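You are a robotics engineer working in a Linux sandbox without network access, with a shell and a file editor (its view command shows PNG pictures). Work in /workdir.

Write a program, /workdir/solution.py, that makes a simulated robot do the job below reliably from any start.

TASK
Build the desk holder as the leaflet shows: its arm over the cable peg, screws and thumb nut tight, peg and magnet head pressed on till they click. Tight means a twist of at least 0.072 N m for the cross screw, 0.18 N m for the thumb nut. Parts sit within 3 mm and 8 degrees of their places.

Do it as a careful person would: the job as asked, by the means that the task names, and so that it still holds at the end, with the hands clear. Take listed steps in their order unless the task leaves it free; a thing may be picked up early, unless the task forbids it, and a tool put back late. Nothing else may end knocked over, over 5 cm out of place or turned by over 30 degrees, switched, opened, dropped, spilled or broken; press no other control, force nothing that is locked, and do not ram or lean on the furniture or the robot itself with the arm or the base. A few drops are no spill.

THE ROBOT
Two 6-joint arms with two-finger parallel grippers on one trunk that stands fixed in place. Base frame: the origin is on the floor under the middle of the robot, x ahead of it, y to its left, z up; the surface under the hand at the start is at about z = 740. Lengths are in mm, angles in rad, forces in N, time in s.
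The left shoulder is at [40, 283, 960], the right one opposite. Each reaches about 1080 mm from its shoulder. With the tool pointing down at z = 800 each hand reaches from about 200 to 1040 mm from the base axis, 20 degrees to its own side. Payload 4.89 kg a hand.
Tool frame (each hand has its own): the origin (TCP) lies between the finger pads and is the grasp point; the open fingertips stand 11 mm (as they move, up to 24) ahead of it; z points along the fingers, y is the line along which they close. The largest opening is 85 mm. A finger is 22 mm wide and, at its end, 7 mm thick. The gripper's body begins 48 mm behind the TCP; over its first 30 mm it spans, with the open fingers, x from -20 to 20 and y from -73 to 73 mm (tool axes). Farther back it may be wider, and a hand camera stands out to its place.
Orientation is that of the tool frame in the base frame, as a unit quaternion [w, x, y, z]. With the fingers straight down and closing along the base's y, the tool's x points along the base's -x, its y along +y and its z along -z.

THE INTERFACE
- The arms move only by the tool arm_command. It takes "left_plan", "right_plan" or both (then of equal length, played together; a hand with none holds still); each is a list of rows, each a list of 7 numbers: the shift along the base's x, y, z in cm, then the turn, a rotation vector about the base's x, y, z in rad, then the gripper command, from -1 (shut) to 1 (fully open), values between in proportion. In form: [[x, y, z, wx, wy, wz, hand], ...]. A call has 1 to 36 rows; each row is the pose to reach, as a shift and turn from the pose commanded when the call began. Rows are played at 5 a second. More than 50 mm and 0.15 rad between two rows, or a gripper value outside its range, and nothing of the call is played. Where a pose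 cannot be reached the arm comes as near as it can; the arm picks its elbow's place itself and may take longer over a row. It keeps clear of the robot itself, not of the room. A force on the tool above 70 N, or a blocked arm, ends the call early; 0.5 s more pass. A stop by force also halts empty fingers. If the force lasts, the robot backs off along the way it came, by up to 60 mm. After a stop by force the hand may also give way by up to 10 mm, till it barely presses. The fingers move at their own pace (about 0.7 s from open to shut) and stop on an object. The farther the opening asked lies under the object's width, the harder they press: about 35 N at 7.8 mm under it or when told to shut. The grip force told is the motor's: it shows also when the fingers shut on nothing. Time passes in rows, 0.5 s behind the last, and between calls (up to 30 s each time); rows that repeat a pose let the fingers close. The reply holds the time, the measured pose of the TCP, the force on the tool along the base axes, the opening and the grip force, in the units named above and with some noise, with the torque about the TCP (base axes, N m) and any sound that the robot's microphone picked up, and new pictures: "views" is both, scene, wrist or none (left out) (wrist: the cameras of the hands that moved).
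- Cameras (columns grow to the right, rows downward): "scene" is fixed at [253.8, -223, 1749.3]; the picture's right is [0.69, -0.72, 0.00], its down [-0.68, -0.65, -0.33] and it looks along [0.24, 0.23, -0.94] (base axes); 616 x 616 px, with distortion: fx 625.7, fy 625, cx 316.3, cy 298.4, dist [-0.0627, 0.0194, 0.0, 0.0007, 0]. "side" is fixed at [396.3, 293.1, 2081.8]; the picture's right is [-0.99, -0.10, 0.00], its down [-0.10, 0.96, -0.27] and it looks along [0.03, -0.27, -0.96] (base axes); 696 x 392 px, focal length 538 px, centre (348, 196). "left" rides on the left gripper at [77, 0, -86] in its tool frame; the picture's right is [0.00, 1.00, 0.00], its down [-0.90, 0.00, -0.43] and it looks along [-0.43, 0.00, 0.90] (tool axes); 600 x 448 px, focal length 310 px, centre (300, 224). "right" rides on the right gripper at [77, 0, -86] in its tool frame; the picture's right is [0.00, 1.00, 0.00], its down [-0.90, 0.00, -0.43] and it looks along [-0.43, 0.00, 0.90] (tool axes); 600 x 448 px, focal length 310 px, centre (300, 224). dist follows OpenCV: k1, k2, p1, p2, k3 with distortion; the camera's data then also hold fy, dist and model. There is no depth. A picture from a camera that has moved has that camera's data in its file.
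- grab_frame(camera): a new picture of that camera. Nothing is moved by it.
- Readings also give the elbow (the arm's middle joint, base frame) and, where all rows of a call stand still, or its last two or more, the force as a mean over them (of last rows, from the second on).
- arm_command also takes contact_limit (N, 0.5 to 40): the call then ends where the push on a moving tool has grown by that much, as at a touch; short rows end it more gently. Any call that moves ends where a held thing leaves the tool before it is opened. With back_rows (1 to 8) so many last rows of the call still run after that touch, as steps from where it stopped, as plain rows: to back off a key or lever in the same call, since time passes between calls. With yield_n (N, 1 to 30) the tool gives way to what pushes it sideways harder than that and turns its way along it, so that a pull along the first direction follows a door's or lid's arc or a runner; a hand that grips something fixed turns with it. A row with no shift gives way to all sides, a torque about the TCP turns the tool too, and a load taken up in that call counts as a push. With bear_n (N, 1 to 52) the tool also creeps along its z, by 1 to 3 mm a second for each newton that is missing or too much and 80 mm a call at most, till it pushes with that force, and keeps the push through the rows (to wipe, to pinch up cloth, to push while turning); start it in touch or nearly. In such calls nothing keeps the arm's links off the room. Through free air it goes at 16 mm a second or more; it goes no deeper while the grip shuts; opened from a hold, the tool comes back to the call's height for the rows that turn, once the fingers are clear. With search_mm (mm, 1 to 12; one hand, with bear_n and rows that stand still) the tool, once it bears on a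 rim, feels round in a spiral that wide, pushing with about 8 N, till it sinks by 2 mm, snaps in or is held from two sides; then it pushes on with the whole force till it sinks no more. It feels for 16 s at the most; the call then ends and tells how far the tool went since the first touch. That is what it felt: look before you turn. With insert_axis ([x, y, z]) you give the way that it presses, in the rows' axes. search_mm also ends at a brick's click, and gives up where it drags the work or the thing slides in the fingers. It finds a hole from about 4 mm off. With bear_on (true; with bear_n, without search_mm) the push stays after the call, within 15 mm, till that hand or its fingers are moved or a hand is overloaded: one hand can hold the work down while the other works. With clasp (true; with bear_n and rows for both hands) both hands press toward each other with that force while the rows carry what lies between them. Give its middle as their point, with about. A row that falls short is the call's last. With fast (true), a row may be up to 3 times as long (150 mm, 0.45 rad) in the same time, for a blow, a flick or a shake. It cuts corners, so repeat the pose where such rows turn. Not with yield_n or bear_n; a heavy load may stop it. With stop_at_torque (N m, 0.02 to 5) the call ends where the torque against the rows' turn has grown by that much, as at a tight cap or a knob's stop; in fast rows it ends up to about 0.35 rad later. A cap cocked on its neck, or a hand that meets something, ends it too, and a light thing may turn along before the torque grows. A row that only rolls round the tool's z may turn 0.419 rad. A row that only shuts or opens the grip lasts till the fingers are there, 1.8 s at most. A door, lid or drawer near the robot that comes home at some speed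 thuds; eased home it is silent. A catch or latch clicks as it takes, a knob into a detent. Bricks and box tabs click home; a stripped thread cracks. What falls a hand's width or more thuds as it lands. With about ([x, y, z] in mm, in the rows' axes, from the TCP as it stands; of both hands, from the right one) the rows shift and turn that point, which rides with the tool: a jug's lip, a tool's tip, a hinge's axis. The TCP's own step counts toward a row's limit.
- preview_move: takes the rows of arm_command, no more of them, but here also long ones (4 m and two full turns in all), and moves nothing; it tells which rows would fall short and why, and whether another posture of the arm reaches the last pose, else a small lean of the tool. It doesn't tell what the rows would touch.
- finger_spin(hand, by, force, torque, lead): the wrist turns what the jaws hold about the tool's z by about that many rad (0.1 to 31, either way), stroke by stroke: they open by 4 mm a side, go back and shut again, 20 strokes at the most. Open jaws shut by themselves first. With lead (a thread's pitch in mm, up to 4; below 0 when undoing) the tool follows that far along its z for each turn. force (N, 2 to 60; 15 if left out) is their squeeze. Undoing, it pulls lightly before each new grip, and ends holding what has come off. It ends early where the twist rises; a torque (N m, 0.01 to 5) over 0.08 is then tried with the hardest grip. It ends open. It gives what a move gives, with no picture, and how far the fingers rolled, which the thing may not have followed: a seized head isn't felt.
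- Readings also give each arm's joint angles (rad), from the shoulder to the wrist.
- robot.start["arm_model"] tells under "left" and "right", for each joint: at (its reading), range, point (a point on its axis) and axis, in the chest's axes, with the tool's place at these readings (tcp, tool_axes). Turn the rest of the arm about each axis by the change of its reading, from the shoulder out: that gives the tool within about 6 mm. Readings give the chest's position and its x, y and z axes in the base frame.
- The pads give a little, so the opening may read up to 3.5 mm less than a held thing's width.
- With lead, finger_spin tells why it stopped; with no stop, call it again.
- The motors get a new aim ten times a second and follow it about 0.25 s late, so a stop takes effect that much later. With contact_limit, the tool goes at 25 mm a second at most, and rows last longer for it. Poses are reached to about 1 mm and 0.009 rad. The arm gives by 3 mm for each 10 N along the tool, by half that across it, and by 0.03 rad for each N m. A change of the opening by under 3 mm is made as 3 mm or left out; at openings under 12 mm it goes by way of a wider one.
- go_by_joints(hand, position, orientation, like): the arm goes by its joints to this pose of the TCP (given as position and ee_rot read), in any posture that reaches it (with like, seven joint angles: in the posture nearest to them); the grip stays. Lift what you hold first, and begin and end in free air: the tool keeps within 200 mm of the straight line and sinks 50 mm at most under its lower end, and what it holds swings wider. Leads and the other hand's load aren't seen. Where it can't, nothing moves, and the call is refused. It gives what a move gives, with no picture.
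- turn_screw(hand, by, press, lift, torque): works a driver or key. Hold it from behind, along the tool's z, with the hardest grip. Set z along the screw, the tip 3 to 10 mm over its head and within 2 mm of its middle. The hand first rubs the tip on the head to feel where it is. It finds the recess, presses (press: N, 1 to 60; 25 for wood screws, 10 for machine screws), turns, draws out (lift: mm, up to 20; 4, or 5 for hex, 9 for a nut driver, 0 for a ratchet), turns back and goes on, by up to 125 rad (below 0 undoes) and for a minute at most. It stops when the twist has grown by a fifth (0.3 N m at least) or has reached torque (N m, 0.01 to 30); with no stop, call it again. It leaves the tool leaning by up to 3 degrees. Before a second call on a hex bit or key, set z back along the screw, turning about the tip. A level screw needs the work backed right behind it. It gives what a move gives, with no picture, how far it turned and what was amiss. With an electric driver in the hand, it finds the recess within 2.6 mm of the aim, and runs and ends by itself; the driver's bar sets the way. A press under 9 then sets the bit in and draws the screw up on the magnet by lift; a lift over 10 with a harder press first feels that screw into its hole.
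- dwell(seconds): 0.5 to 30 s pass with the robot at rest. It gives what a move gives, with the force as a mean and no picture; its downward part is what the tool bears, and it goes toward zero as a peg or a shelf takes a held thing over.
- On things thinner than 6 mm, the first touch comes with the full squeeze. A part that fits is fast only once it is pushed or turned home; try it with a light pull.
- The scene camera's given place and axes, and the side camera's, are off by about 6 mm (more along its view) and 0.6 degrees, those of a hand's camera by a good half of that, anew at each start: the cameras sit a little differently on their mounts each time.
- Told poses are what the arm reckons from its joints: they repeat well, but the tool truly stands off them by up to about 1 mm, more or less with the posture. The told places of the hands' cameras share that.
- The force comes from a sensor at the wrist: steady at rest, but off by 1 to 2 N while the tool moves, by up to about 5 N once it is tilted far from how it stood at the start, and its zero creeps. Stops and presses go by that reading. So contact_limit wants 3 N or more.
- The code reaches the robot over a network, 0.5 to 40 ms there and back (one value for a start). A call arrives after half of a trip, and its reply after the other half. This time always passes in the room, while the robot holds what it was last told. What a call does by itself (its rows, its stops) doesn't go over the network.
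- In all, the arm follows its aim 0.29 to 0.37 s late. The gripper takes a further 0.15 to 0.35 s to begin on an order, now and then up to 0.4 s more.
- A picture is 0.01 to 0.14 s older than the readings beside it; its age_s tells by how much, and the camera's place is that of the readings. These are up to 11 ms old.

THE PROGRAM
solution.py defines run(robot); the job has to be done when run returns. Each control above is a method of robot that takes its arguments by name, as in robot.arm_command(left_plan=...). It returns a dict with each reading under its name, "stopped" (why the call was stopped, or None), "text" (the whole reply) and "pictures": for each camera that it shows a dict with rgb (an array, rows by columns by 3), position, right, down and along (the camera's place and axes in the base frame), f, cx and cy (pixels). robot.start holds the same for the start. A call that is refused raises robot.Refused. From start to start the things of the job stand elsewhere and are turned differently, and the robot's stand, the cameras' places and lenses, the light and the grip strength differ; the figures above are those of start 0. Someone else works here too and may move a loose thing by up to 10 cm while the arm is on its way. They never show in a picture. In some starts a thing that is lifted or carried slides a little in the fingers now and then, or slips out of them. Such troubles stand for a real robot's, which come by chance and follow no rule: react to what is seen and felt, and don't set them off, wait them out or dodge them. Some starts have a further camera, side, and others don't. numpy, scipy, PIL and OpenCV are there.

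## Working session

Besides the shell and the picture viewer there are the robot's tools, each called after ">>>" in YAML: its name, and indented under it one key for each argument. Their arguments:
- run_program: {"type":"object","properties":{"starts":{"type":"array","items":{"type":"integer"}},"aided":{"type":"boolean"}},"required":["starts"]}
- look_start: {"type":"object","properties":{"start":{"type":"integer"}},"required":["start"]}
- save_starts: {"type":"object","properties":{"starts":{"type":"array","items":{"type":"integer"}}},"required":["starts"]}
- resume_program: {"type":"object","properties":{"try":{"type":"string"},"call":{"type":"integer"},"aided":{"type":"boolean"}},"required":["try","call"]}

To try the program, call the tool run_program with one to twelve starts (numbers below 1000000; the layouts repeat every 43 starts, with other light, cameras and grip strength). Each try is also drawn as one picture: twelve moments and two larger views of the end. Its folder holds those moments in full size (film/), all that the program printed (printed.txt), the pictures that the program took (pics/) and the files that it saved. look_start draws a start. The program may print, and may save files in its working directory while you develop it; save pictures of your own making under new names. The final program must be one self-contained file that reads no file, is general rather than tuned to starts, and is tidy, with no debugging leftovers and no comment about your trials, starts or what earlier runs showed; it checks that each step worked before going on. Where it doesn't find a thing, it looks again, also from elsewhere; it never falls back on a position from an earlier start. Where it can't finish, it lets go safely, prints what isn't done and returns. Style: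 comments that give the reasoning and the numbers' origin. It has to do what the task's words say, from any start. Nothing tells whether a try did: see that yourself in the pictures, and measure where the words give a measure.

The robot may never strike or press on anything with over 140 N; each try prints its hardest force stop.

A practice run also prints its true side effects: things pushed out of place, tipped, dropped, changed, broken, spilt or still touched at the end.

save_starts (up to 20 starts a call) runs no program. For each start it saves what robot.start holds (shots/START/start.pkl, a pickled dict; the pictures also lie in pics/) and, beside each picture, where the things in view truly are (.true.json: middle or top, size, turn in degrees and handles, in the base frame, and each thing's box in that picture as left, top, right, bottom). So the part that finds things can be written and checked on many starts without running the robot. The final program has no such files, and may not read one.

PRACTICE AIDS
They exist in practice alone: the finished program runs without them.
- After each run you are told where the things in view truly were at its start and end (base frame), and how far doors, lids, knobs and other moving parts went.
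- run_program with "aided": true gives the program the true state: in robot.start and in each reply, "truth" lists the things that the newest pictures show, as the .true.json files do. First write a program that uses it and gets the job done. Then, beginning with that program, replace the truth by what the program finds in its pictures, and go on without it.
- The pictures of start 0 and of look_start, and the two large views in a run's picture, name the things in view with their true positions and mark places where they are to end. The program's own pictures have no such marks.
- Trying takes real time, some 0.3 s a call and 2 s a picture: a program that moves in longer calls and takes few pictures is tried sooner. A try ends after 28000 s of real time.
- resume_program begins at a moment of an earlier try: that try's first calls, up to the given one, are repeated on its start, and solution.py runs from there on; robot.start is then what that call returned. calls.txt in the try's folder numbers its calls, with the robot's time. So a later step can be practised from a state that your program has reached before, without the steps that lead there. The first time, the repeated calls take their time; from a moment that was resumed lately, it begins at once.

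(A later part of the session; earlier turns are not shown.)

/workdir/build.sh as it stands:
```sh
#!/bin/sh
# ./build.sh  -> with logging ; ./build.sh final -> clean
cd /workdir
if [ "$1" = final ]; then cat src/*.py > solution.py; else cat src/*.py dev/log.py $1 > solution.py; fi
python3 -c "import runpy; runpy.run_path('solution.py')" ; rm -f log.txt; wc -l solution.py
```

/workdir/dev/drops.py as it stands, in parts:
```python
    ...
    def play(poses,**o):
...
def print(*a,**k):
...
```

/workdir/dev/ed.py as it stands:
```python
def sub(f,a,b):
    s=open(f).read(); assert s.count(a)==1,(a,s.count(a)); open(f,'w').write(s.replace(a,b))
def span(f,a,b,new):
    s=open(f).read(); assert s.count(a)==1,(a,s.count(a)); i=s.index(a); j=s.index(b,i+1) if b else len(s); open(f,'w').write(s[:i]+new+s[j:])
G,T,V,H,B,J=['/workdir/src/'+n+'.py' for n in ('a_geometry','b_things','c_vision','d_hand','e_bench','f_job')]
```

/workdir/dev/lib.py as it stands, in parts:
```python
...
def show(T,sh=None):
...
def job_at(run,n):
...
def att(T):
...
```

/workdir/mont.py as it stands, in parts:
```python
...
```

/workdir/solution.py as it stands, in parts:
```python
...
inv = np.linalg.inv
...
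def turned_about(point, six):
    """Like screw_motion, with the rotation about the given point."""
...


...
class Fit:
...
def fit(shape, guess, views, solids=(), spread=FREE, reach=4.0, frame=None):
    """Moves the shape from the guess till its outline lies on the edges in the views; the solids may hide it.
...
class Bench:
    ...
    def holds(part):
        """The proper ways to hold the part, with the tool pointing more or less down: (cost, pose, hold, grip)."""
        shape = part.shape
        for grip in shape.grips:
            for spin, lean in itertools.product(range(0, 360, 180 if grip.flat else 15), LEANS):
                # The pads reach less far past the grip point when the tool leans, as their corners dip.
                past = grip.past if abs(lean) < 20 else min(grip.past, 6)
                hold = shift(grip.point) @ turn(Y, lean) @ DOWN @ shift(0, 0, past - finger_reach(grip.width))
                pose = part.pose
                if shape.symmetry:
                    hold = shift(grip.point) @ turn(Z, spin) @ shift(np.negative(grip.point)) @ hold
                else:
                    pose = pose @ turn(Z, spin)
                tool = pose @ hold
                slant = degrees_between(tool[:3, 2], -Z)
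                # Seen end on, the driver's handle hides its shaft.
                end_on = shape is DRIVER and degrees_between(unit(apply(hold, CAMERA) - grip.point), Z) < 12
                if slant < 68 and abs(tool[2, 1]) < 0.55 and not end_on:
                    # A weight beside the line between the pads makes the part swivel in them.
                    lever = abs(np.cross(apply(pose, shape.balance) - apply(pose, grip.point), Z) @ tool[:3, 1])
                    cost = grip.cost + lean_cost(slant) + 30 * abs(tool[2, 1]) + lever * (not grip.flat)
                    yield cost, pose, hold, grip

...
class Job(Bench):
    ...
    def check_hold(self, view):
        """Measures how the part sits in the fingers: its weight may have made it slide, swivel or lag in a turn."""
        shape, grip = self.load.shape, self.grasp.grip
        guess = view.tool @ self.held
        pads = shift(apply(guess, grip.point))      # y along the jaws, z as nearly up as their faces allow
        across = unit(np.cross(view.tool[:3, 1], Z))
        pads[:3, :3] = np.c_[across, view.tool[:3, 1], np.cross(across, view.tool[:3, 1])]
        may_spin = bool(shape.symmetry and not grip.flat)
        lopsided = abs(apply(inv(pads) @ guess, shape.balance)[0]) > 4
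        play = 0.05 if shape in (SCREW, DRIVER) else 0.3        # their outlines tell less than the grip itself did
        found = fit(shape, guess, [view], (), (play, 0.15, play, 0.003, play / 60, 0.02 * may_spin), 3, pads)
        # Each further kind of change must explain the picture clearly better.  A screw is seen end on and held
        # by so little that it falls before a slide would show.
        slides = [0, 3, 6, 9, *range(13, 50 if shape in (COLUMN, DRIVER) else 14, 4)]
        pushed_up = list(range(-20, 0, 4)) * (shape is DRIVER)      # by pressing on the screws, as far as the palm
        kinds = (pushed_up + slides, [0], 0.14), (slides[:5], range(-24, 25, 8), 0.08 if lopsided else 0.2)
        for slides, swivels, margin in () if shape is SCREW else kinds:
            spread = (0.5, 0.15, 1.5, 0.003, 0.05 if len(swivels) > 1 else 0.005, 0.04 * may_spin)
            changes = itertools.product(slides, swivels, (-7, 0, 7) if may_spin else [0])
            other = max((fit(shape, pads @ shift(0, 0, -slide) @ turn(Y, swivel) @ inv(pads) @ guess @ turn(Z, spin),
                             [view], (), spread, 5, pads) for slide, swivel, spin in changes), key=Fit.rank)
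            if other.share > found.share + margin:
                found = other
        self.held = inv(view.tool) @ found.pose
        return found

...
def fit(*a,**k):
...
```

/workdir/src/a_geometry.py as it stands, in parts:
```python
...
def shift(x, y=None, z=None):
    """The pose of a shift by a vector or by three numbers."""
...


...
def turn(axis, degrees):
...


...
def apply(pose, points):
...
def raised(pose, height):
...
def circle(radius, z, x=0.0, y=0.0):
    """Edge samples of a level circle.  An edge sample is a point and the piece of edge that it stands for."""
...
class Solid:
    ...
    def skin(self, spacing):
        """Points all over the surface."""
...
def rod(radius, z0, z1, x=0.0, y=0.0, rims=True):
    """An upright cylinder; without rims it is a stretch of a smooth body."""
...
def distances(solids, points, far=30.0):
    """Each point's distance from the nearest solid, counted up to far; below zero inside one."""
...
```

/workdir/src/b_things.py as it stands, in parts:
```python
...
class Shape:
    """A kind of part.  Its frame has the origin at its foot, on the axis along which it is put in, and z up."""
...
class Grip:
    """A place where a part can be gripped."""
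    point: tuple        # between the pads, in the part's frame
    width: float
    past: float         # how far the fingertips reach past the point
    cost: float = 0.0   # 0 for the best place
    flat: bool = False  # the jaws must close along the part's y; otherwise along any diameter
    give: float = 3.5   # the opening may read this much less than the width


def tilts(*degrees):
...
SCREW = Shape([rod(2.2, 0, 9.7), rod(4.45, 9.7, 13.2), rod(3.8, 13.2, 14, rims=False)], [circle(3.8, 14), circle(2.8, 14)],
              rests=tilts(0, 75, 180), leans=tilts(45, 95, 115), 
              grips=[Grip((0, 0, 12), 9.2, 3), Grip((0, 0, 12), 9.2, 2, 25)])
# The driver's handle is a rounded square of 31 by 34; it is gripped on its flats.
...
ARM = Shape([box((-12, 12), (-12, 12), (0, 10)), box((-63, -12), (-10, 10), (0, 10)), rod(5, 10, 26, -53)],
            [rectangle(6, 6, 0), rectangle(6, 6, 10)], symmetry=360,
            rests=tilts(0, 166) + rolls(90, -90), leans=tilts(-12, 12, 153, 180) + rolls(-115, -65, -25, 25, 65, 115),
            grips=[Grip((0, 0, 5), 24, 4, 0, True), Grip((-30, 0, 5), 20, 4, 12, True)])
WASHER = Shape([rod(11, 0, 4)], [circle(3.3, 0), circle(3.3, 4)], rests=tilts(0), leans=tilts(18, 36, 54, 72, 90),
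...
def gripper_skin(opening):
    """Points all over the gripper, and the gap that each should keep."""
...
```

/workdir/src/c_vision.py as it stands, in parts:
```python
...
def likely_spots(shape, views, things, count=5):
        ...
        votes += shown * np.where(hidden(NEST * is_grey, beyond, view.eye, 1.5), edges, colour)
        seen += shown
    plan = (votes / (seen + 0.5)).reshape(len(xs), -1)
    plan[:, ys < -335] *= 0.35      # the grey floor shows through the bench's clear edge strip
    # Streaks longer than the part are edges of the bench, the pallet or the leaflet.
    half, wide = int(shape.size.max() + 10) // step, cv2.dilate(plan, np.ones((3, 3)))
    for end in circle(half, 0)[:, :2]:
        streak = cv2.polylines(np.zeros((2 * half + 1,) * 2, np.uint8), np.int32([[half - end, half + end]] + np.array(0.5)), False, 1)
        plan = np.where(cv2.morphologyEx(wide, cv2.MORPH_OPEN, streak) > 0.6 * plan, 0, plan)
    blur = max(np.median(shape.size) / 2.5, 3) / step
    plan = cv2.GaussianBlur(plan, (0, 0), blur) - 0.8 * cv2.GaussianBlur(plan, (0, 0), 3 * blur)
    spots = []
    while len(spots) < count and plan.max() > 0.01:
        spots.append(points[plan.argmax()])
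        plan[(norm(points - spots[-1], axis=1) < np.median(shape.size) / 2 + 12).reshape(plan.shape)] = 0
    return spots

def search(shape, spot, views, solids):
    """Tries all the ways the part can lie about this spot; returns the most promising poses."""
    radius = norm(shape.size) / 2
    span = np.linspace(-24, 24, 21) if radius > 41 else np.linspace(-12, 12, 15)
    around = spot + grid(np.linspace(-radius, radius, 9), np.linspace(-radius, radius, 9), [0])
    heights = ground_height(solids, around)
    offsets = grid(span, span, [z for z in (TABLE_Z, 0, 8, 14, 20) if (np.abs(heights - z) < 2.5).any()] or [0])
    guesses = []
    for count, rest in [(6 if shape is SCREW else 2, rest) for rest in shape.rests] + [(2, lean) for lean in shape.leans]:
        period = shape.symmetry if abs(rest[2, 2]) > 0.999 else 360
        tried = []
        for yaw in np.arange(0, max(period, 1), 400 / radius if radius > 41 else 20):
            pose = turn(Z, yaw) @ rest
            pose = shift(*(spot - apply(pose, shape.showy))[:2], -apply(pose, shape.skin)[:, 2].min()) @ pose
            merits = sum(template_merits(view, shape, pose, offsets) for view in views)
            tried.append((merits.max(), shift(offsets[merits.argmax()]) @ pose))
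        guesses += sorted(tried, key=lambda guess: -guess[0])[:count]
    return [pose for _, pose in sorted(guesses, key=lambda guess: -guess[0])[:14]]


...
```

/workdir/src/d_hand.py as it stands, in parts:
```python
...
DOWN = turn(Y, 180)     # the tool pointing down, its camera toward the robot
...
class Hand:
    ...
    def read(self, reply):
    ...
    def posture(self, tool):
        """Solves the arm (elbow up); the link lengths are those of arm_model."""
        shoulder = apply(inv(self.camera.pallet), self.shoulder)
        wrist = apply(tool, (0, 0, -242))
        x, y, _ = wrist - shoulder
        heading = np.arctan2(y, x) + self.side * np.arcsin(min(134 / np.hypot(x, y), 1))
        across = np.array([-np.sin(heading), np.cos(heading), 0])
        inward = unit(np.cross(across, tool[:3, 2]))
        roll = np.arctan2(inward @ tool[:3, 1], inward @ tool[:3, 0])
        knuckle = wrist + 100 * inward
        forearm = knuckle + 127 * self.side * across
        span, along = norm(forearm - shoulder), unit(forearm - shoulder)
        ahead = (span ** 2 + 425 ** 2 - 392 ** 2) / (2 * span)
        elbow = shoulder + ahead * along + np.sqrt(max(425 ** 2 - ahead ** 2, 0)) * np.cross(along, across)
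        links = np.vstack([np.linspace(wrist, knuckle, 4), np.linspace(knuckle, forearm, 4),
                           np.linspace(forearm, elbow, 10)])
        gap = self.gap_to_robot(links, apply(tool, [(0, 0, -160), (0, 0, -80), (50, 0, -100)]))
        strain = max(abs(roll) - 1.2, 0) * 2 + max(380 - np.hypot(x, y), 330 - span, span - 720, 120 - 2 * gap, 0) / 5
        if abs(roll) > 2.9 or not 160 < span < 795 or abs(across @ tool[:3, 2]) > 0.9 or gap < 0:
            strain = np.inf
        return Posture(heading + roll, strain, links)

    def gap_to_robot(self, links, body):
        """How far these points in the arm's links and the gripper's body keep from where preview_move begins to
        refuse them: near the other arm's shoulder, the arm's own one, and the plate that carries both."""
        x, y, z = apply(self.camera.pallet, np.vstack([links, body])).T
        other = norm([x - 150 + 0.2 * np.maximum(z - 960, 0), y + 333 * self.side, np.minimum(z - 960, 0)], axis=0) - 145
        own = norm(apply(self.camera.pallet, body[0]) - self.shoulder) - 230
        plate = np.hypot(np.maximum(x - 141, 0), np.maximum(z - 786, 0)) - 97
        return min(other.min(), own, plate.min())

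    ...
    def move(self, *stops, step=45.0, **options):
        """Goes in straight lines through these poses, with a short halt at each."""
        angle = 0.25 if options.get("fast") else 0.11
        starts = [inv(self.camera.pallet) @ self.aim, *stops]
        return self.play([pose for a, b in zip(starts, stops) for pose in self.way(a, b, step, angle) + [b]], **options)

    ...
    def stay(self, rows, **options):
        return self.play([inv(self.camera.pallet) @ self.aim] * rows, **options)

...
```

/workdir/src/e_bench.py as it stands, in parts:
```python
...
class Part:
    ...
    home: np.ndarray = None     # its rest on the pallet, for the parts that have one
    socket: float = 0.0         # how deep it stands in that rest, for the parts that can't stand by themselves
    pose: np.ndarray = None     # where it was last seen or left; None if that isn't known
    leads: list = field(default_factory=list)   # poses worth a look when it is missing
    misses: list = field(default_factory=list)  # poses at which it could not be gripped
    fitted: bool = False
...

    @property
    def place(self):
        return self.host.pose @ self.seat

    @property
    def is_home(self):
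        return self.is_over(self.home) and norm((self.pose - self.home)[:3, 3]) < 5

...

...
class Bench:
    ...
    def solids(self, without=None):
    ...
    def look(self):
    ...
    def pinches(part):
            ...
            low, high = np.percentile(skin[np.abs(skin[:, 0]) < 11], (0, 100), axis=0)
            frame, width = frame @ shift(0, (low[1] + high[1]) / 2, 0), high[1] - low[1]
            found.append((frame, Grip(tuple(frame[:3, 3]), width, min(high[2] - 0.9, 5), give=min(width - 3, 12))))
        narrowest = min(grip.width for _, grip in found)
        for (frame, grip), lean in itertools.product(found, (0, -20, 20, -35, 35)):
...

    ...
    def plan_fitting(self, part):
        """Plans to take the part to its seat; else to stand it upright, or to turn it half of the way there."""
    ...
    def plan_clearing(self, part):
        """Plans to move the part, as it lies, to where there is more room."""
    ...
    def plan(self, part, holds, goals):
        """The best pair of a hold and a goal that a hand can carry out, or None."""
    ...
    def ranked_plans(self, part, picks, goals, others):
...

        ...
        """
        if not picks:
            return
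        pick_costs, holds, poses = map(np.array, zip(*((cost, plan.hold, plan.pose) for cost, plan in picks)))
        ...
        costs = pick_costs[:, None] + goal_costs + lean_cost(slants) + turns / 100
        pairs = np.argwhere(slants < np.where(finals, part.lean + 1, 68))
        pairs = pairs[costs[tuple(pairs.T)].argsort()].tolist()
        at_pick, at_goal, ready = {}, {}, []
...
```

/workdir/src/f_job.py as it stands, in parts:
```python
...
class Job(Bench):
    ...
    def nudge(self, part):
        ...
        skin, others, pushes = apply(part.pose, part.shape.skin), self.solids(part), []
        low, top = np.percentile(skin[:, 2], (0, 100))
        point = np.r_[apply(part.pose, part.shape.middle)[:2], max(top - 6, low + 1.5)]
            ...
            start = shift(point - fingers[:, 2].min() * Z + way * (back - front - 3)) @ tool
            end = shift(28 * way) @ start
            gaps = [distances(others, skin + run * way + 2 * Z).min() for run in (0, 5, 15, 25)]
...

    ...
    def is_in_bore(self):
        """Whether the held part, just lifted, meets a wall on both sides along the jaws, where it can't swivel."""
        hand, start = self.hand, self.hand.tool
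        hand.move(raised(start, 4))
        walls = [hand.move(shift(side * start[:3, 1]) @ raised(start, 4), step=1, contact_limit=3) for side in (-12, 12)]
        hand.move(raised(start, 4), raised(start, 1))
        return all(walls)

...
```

```bash
cd /workdir && cat > /tmp/e.py <<'E'
exec(open('/workdir/dev/ed.py').read())
sub(T,"Grip((-30, 0, 5), 20, 4, 12, True)])","Grip((-30, 0, 5), 20, 4, 12, True),\n                   Grip((-53, 0, 19), 10, 4, 70, makeshift=True), Grip((-53, 0, 23), 10, 4, 75, makeshift=True)])")
sub(T,"""    give: float = 3.5   # the opening may read this much less than the width
""","""    give: float = 3.5   # the opening may read this much less than the width
    makeshift: bool = False     # good only for moving the part to where it can be gripped better
""")
sub(B,"""        pairs = np.argwhere(slants < np.where(finals, part.lean + 1, 68))
""","""        steepest = [[0 if plan.grip.makeshift else part.lean + 1] for _, plan in picks]
        pairs = np.argwhere(slants < np.where(finals, steepest, 68))
""")
sub(B,"""            frame, width = frame @ shift(0, (low[1] + high[1]) / 2, 0), high[1] - low[1]
            found.append((frame, Grip(tuple(frame[:3, 3]), width, min(high[2] - 0.9, 5), give=min(width - 3, 12))))
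""","""            frame, (_, width, height) = frame @ shift((low + high) * (0, 0.5, 0.5)), high - low
            found.append((frame, Grip(tuple(frame[:3, 3]), width, min(height / 2 - 0.9, 5), give=min(width - 3, 12))))
""")
span(J,"        low, top = np.percentile(skin[:, 2], (0, 100))","            end = shift(28 * way) @ start",'''        middle = apply(part.pose, part.shape.middle)
        for bearing, spin, lean in itertools.product(range(0, 360, 20), range(0, 360, 45), (0, -20, 20, -35, 35)):
            way, tool = turn(Z, bearing)[:3, 0], turn(Z, bearing + spin) @ turn(Y, lean) @ DOWN
            fingers = apply(tool, gripper_skin(0)[0])
            front = (fingers[fingers[:, 2] < fingers[:, 2].min() + 8] @ way).max()
            lane = skin[np.abs((skin - middle) @ np.cross(Z, way)) < 11]
            point = np.r_[middle[:2], max(lane[:, 2].max() - 6, lane[:, 2].min() + 1.5)]
            back = ((lane[lane[:, 2] > point[2]] - point) @ way).min()
            start = shift(point - fingers[:, 2].min() * Z + way * (back - front - 3)) @ tool
''')
E
python3 /tmp/e.py; cat > /tmp/a8.py <<'E'
exec(open('/workdir/dev/lib.py').read())
def pl(x): return x and (x.hand.name,att(x.pose@x.hold),att(x.goal@x.hold),round(x.opening),np.round(x.grip.point),x.final,show(x.goal))
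for r,n in (('50',92),('52',28),('47',30),('47',22),('45',25),('45',32),('53',28)):
    R='runs/035_start'+r
    j,v=job_at(R,n); print(r,n,show(j.arm.pose,ARM))
    for k in range(3):
        t=time.time(); x=j.plan_fitting(j.arm); print('  fit','%.1f'%(time.time()-t),pl(x))
        if not x: x=j.plan_clearing(j.arm); print('  clear',pl(x))
        if not x or x.final: break
        j.arm.pose=x.goal
E
python3 /tmp/a8.py
```

```text
50 92 (215.3 53.0 0.0 t90 y-84)
  fit 0.8 ('right', '[188 78 15 lean 5 -45 spin -174]', '[121 119 38 lean 22 -39 spin 30]', 24, array([-53,   0,  23]), np.False_, '(107.2 172.1 0.0 t0 y120)')
  fit 0.7 ('right', '[107 172 25 lean 0 0 spin 120]', '[66 -0 139 lean 0 0 spin 0]', 38, array([0, 0, 5]), np.True_, '(65.7 -0.2 114.0 t0 y0)')
52 28 (176.1 17.9 1.0 t0 y-92)
  fit 2.4 ('right', '[177 45 28 lean 0 0 spin -2]', '[120 178 40 lean 0 0 spin -0]', 24, array([-53,   0,  19]), np.False_, '(120.0 124.5 0.0 t0 y-90)')
  fit 0.7 ('right', '[120 124 25 lean 0 0 spin 90]', '[65 1 139 lean 0 0 spin 180]', 38, array([0, 0, 5]), np.True_, '(65.4 0.5 114.0 t0 y-0)')
47 30 (5.9 -92.5 13.0 t0 y-5)
  fit 2.3 ('right', '[-21 -90 40 lean 0 0 spin 85]', '[-44 -196 40 lean 0 0 spin 60]', 24, array([-53,   0,  19]), np.False_, '(2.1 -222.8 0.0 t0 y-30)')
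  fit 0.7 ('right', '[2 -223 25 lean 0 0 spin -30]', '[65 0 139 lean 0 0 spin 0]', 38, array([0, 0, 5]), np.True_, '(65.2 0.1 114.0 t0 y0)')
47 22 (64.1 -106.6 15.7 t17 y-2)
  fit 2.5 ('right', '[37 -100 42 lean -11 0 spin 88]', '[-45 -198 40 lean 5 -3 spin 60]', 24, array([-53,   0,  19]), np.False_, '(2.1 -222.8 0.0 t0 y-30)')
  fit 0.8 ('right', '[2 -223 25 lean 0 0 spin -30]', '[65 0 139 lean 0 0 spin 0]', 38, array([0, 0, 5]), np.True_, '(65.2 0.1 114.0 t0 y0)')
45 25 (52.9 -108.0 14.7 t92 y-79)
  fit 0.4 ('right', '[29 -86 35 lean 8 -26 spin 10]', '[-12 -289 32 lean 65 -0 spin -90]', 24, array([-53,   0,  23]), np.False_, '(-65.5 -270.0 0.0 t0 y180)')
  fit 0.8 ('left', '[-66 -270 25 lean 0 0 spin 180]', '[65 0 139 lean 0 0 spin 0]', 38, array([0, 0, 5]), np.True_, '(65.2 0.1 114.0 t0 y0)')
45 32 (100.1 148.1 12.0 t90 y-85)
  fit 1.0 ('right', '[73 173 27 lean 4 -45 spin 5]', '[73 134 38 lean -23 -39 spin 150]', 24, array([-53,   0,  23]), np.False_, '(112.8 172.1 0.0 t0 y60)')
  fit 0.8 ('right', '[113 172 25 lean 0 0 spin 60]', '[65 0 139 lean 0 0 spin 0]', 38, array([0, 0, 5]), np.True_, '(65.2 0.1 114.0 t0 y0)')
53 28 (115.9 -103.3 12.0 t90 y-9)
  fit 3.8 None
  clear ('left', '[114 -111 32 lean 0 0 spin -15]', '[-28 -228 32 lean 0 0 spin -105]', 26, array([-26.,  -0.,   5.]), np.False_, '(-36.9 -253.1 12.0 t90 y-99)')
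  fit 0.4 ('left', '[9 -207 27 lean 7 44 spin -9]', '[8 -215 38 lean -45 0 spin -90]', 24, array([-53,   0,  23]), np.False_, '(-45.5 -230.0 0.0 t0 y180)')
  fit 0.8 ('left', '[-46 -230 25 lean 0 0 spin -0]', '[65 1 139 lean 0 0 spin 180]', 38, array([0, 0, 5]), np.True_, '(65.1 0.7 114.0 t0 y-0)')
```

```bash
cd /workdir && cat > /tmp/e.py <<'E'
exec(open('/workdir/dev/ed.py').read())
sub(J,"""            other = max((fit(shape, pads @ shift(0, 0, -slide) @ turn(Y, swivel) @ inv(pads) @ guess @ turn(Z, spin),
                             [view], (), spread, 5, pads) for slide, swivel, spin in changes), key=Fit.rank)
""","""            poses = [pads @ shift(0, 0, -slide) @ turn(Y, swivel) @ inv(pads) @ guess @ grip.spin(spin)
                     for slide, swivel, spin in changes]
            other = max((fit(shape, pose, [view], (), spread, 5, pads) for pose in poses), key=Fit.rank)
""")
sub(T,"""    makeshift: bool = False     # good only for moving the part to where it can be gripped better
""","""    makeshift: bool = False     # good only for moving the part to where it can be gripped better

    def spin(self, degrees):
        \"\"\"A turn about the part's z through the grip point.\"\"\"
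        return turned_about(np.array(self.point), (0, 0, 0, 0, 0, np.radians(degrees)))
""")
sub(B,"hold = shift(grip.point) @ turn(Z, spin) @ shift(np.negative(grip.point)) @ hold","hold = grip.spin(spin) @ hold")
E
python3 /tmp/e.py; ./build.sh final; awk 'length>120{print FILENAME":"FNR": "$0}' src/*.py; grep -n " $" src/*.py; python3 - <<'E'
import ast,re,collections
s=open('/workdir/solution.py').read(); t=ast.parse(s)
c=collections.Counter(re.findall(r'\w+',s))
for n in ast.walk(t):
    if isinstance(n,(ast.FunctionDef,ast.ClassDef)) and c[n.name]<2: print('unused',n.name)
    if isinstance(n,ast.Name) and isinstance(n.ctx,ast.Store) and c[n.id]<2: print('unused',n.id)
    if isinstance(n,ast.Attribute) and isinstance(n.ctx,ast.Store) and c[n.attr]<2: print('unused',n.attr)
    if isinstance(n,ast.FunctionDef):
        st={x.id for x in ast.walk(n) if isinstance(x,ast.Name) and isinstance(x.ctx,ast.Store)}|{a.arg for a in n.args.args}
        ld={x.id for x in ast.walk(n) if isinstance(x,ast.Name) and isinstance(x.ctx,ast.Load)}
        if st-ld-{'_'}: print(n.name,st-ld)
E
```

```text
2005 solution.py
src/b_things.py:77: SCREW = Shape([rod(2.2, 0, 9.7), rod(4.45, 9.7, 13.2), rod(3.8, 13.2, 14, rims=False)], [circle(3.8, 14), circle(2.8, 14)],
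src/c_vision.py:312:         streak = cv2.polylines(np.zeros((2 * half + 1,) * 2, np.uint8), np.int32([[half - end, half + end]] + np.array(0.5)), False, 1)
src/c_vision.py:331:     for count, rest in [(6 if shape is SCREW else 2, rest) for rest in shape.rests] + [(2, lean) for lean in shape.leans]:
src/d_hand.py:82:         other = norm([x - 150 + 0.2 * np.maximum(z - 960, 0), y + 333 * self.side, np.minimum(z - 960, 0)], axis=0) - 145
src/e_bench.py:86:         spare = np.concatenate([distances(solids, piece, 24) for piece in np.array_split(apply(tool, points), 3)]) - gaps
src/f_job.py:113:         found = fit(shape, plan.pose, [self.look()], self.solids(part), (play, play, 0, 0, 0, 0.02 * bool(shape.symmetry)))
src/f_job.py:224:         if hand.move(raised(inv(hand.camera.pallet) @ hand.aim, -depth), step=1.2 if depth < 30 else 2.5, contact_limit=4):
src/f_job.py:264:         walls = [hand.move(shift(side * start[:3, 1]) @ raised(start, 4), step=1, contact_limit=3) for side in (-12, 12)]
src/b_things.py:78:              rests=tilts(0, 75, 180), leans=tilts(45, 95, 115), 
```

```bash
cd /workdir && cat > /tmp/e.py <<'E'
exec(open('/workdir/dev/ed.py').read())
span(T,"SCREW = Shape(","              grips=[Grip((0, 0, 12), 9.2, 3)",'''SCREW = Shape([rod(2.2, 0, 9.7), rod(4.45, 9.7, 13.2), rod(3.8, 13.2, 14, rims=False)],
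              [circle(3.8, 14), circle(2.8, 14)], rests=tilts(0, 75, 180), leans=tilts(45, 95, 115),
''')
span(V,"        streak = cv2.polylines(","        plan = np.where(cv2.morph",'''        streak = np.zeros((2 * half + 1,) * 2, np.uint8)
        cv2.polylines(streak, np.int32(np.rint([[half - end, half + end]])), False, 1)
''')
span(V,"    for count, rest in [(6 if shape is SCREW","        period =",'''    kept = 6 if shape is SCREW else 2       # a screw is too small for its outline to tell its heading well
    for count, rest in [(kept, rest) for rest in shape.rests] + [(2, lean) for lean in shape.leans]:
''')
sub(H,"np.minimum(z - 960, 0)], axis=0) - 145","np.minimum(z - 960, 0)], axis=0)")
sub(H,"self.shoulder) - 230","self.shoulder)")
sub(H,"np.maximum(z - 786, 0)) - 97","np.maximum(z - 786, 0))")
sub(H,"return min(other.min(), own, plate.min())","return min(other.min() - 145, own - 230, plate.min() - 97)")
sub(B,"""        spare = np.concatenate([distances(solids, piece, 24) for piece in np.array_split(apply(tool, points), 3)]) - gaps
""","""        pieces = np.array_split(apply(tool, points), 3)     # fewer solids are near each, which is faster
        spare = np.concatenate([distances(solids, piece, 24) for piece in pieces]) - gaps
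""")
sub(J,"""        found = fit(shape, plan.pose, [self.look()], self.solids(part), (play, play, 0, 0, 0, 0.02 * bool(shape.symmetry)))
""","""        spread = (play, play, 0, 0, 0, 0.02 if shape.symmetry else 0)
        found = fit(shape, plan.pose, [self.look()], self.solids(part), spread)
""")
sub(J,"""        hand, start = self.hand, self.hand.tool
        hand.move(raised(start, 4))
        walls = [hand.move(shift(side * start[:3, 1]) @ raised(start, 4), step=1, contact_limit=3) for side in (-12, 12)]
        hand.move(raised(start, 4), raised(start, 1))
""","""        hand, lifted = self.hand, raised(self.hand.tool, 4)
        hand.move(lifted)
        walls = [hand.move(lifted @ shift(0, side, 0), step=1, contact_limit=3) for side in (-12, 12)]
        hand.move(lifted, raised(lifted, -3))
""")
sub(H,"""    @property
    def parking(self):""","""    @property
    def commanded(self):
        return inv(self.camera.pallet) @ self.aim

    @property
    def parking(self):""")
sub(H,"starts = [inv(self.camera.pallet) @ self.aim, *stops]","starts = [self.commanded, *stops]")
sub(H,"self.play([inv(self.camera.pallet) @ self.aim] * rows","self.play([self.commanded] * rows")
s=open(J).read().replace("inv(hand.camera.pallet) @ hand.aim","hand.commanded"); open(J,'w').write(s)
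sub(B,"        if not picks:\n","        if not picks or not goals:\n")
E
python3 /tmp/e.py; ./build.sh; awk 'length>120{print FILENAME":"FNR": "$0}' src/*.py
```

```text
2116 solution.py
```

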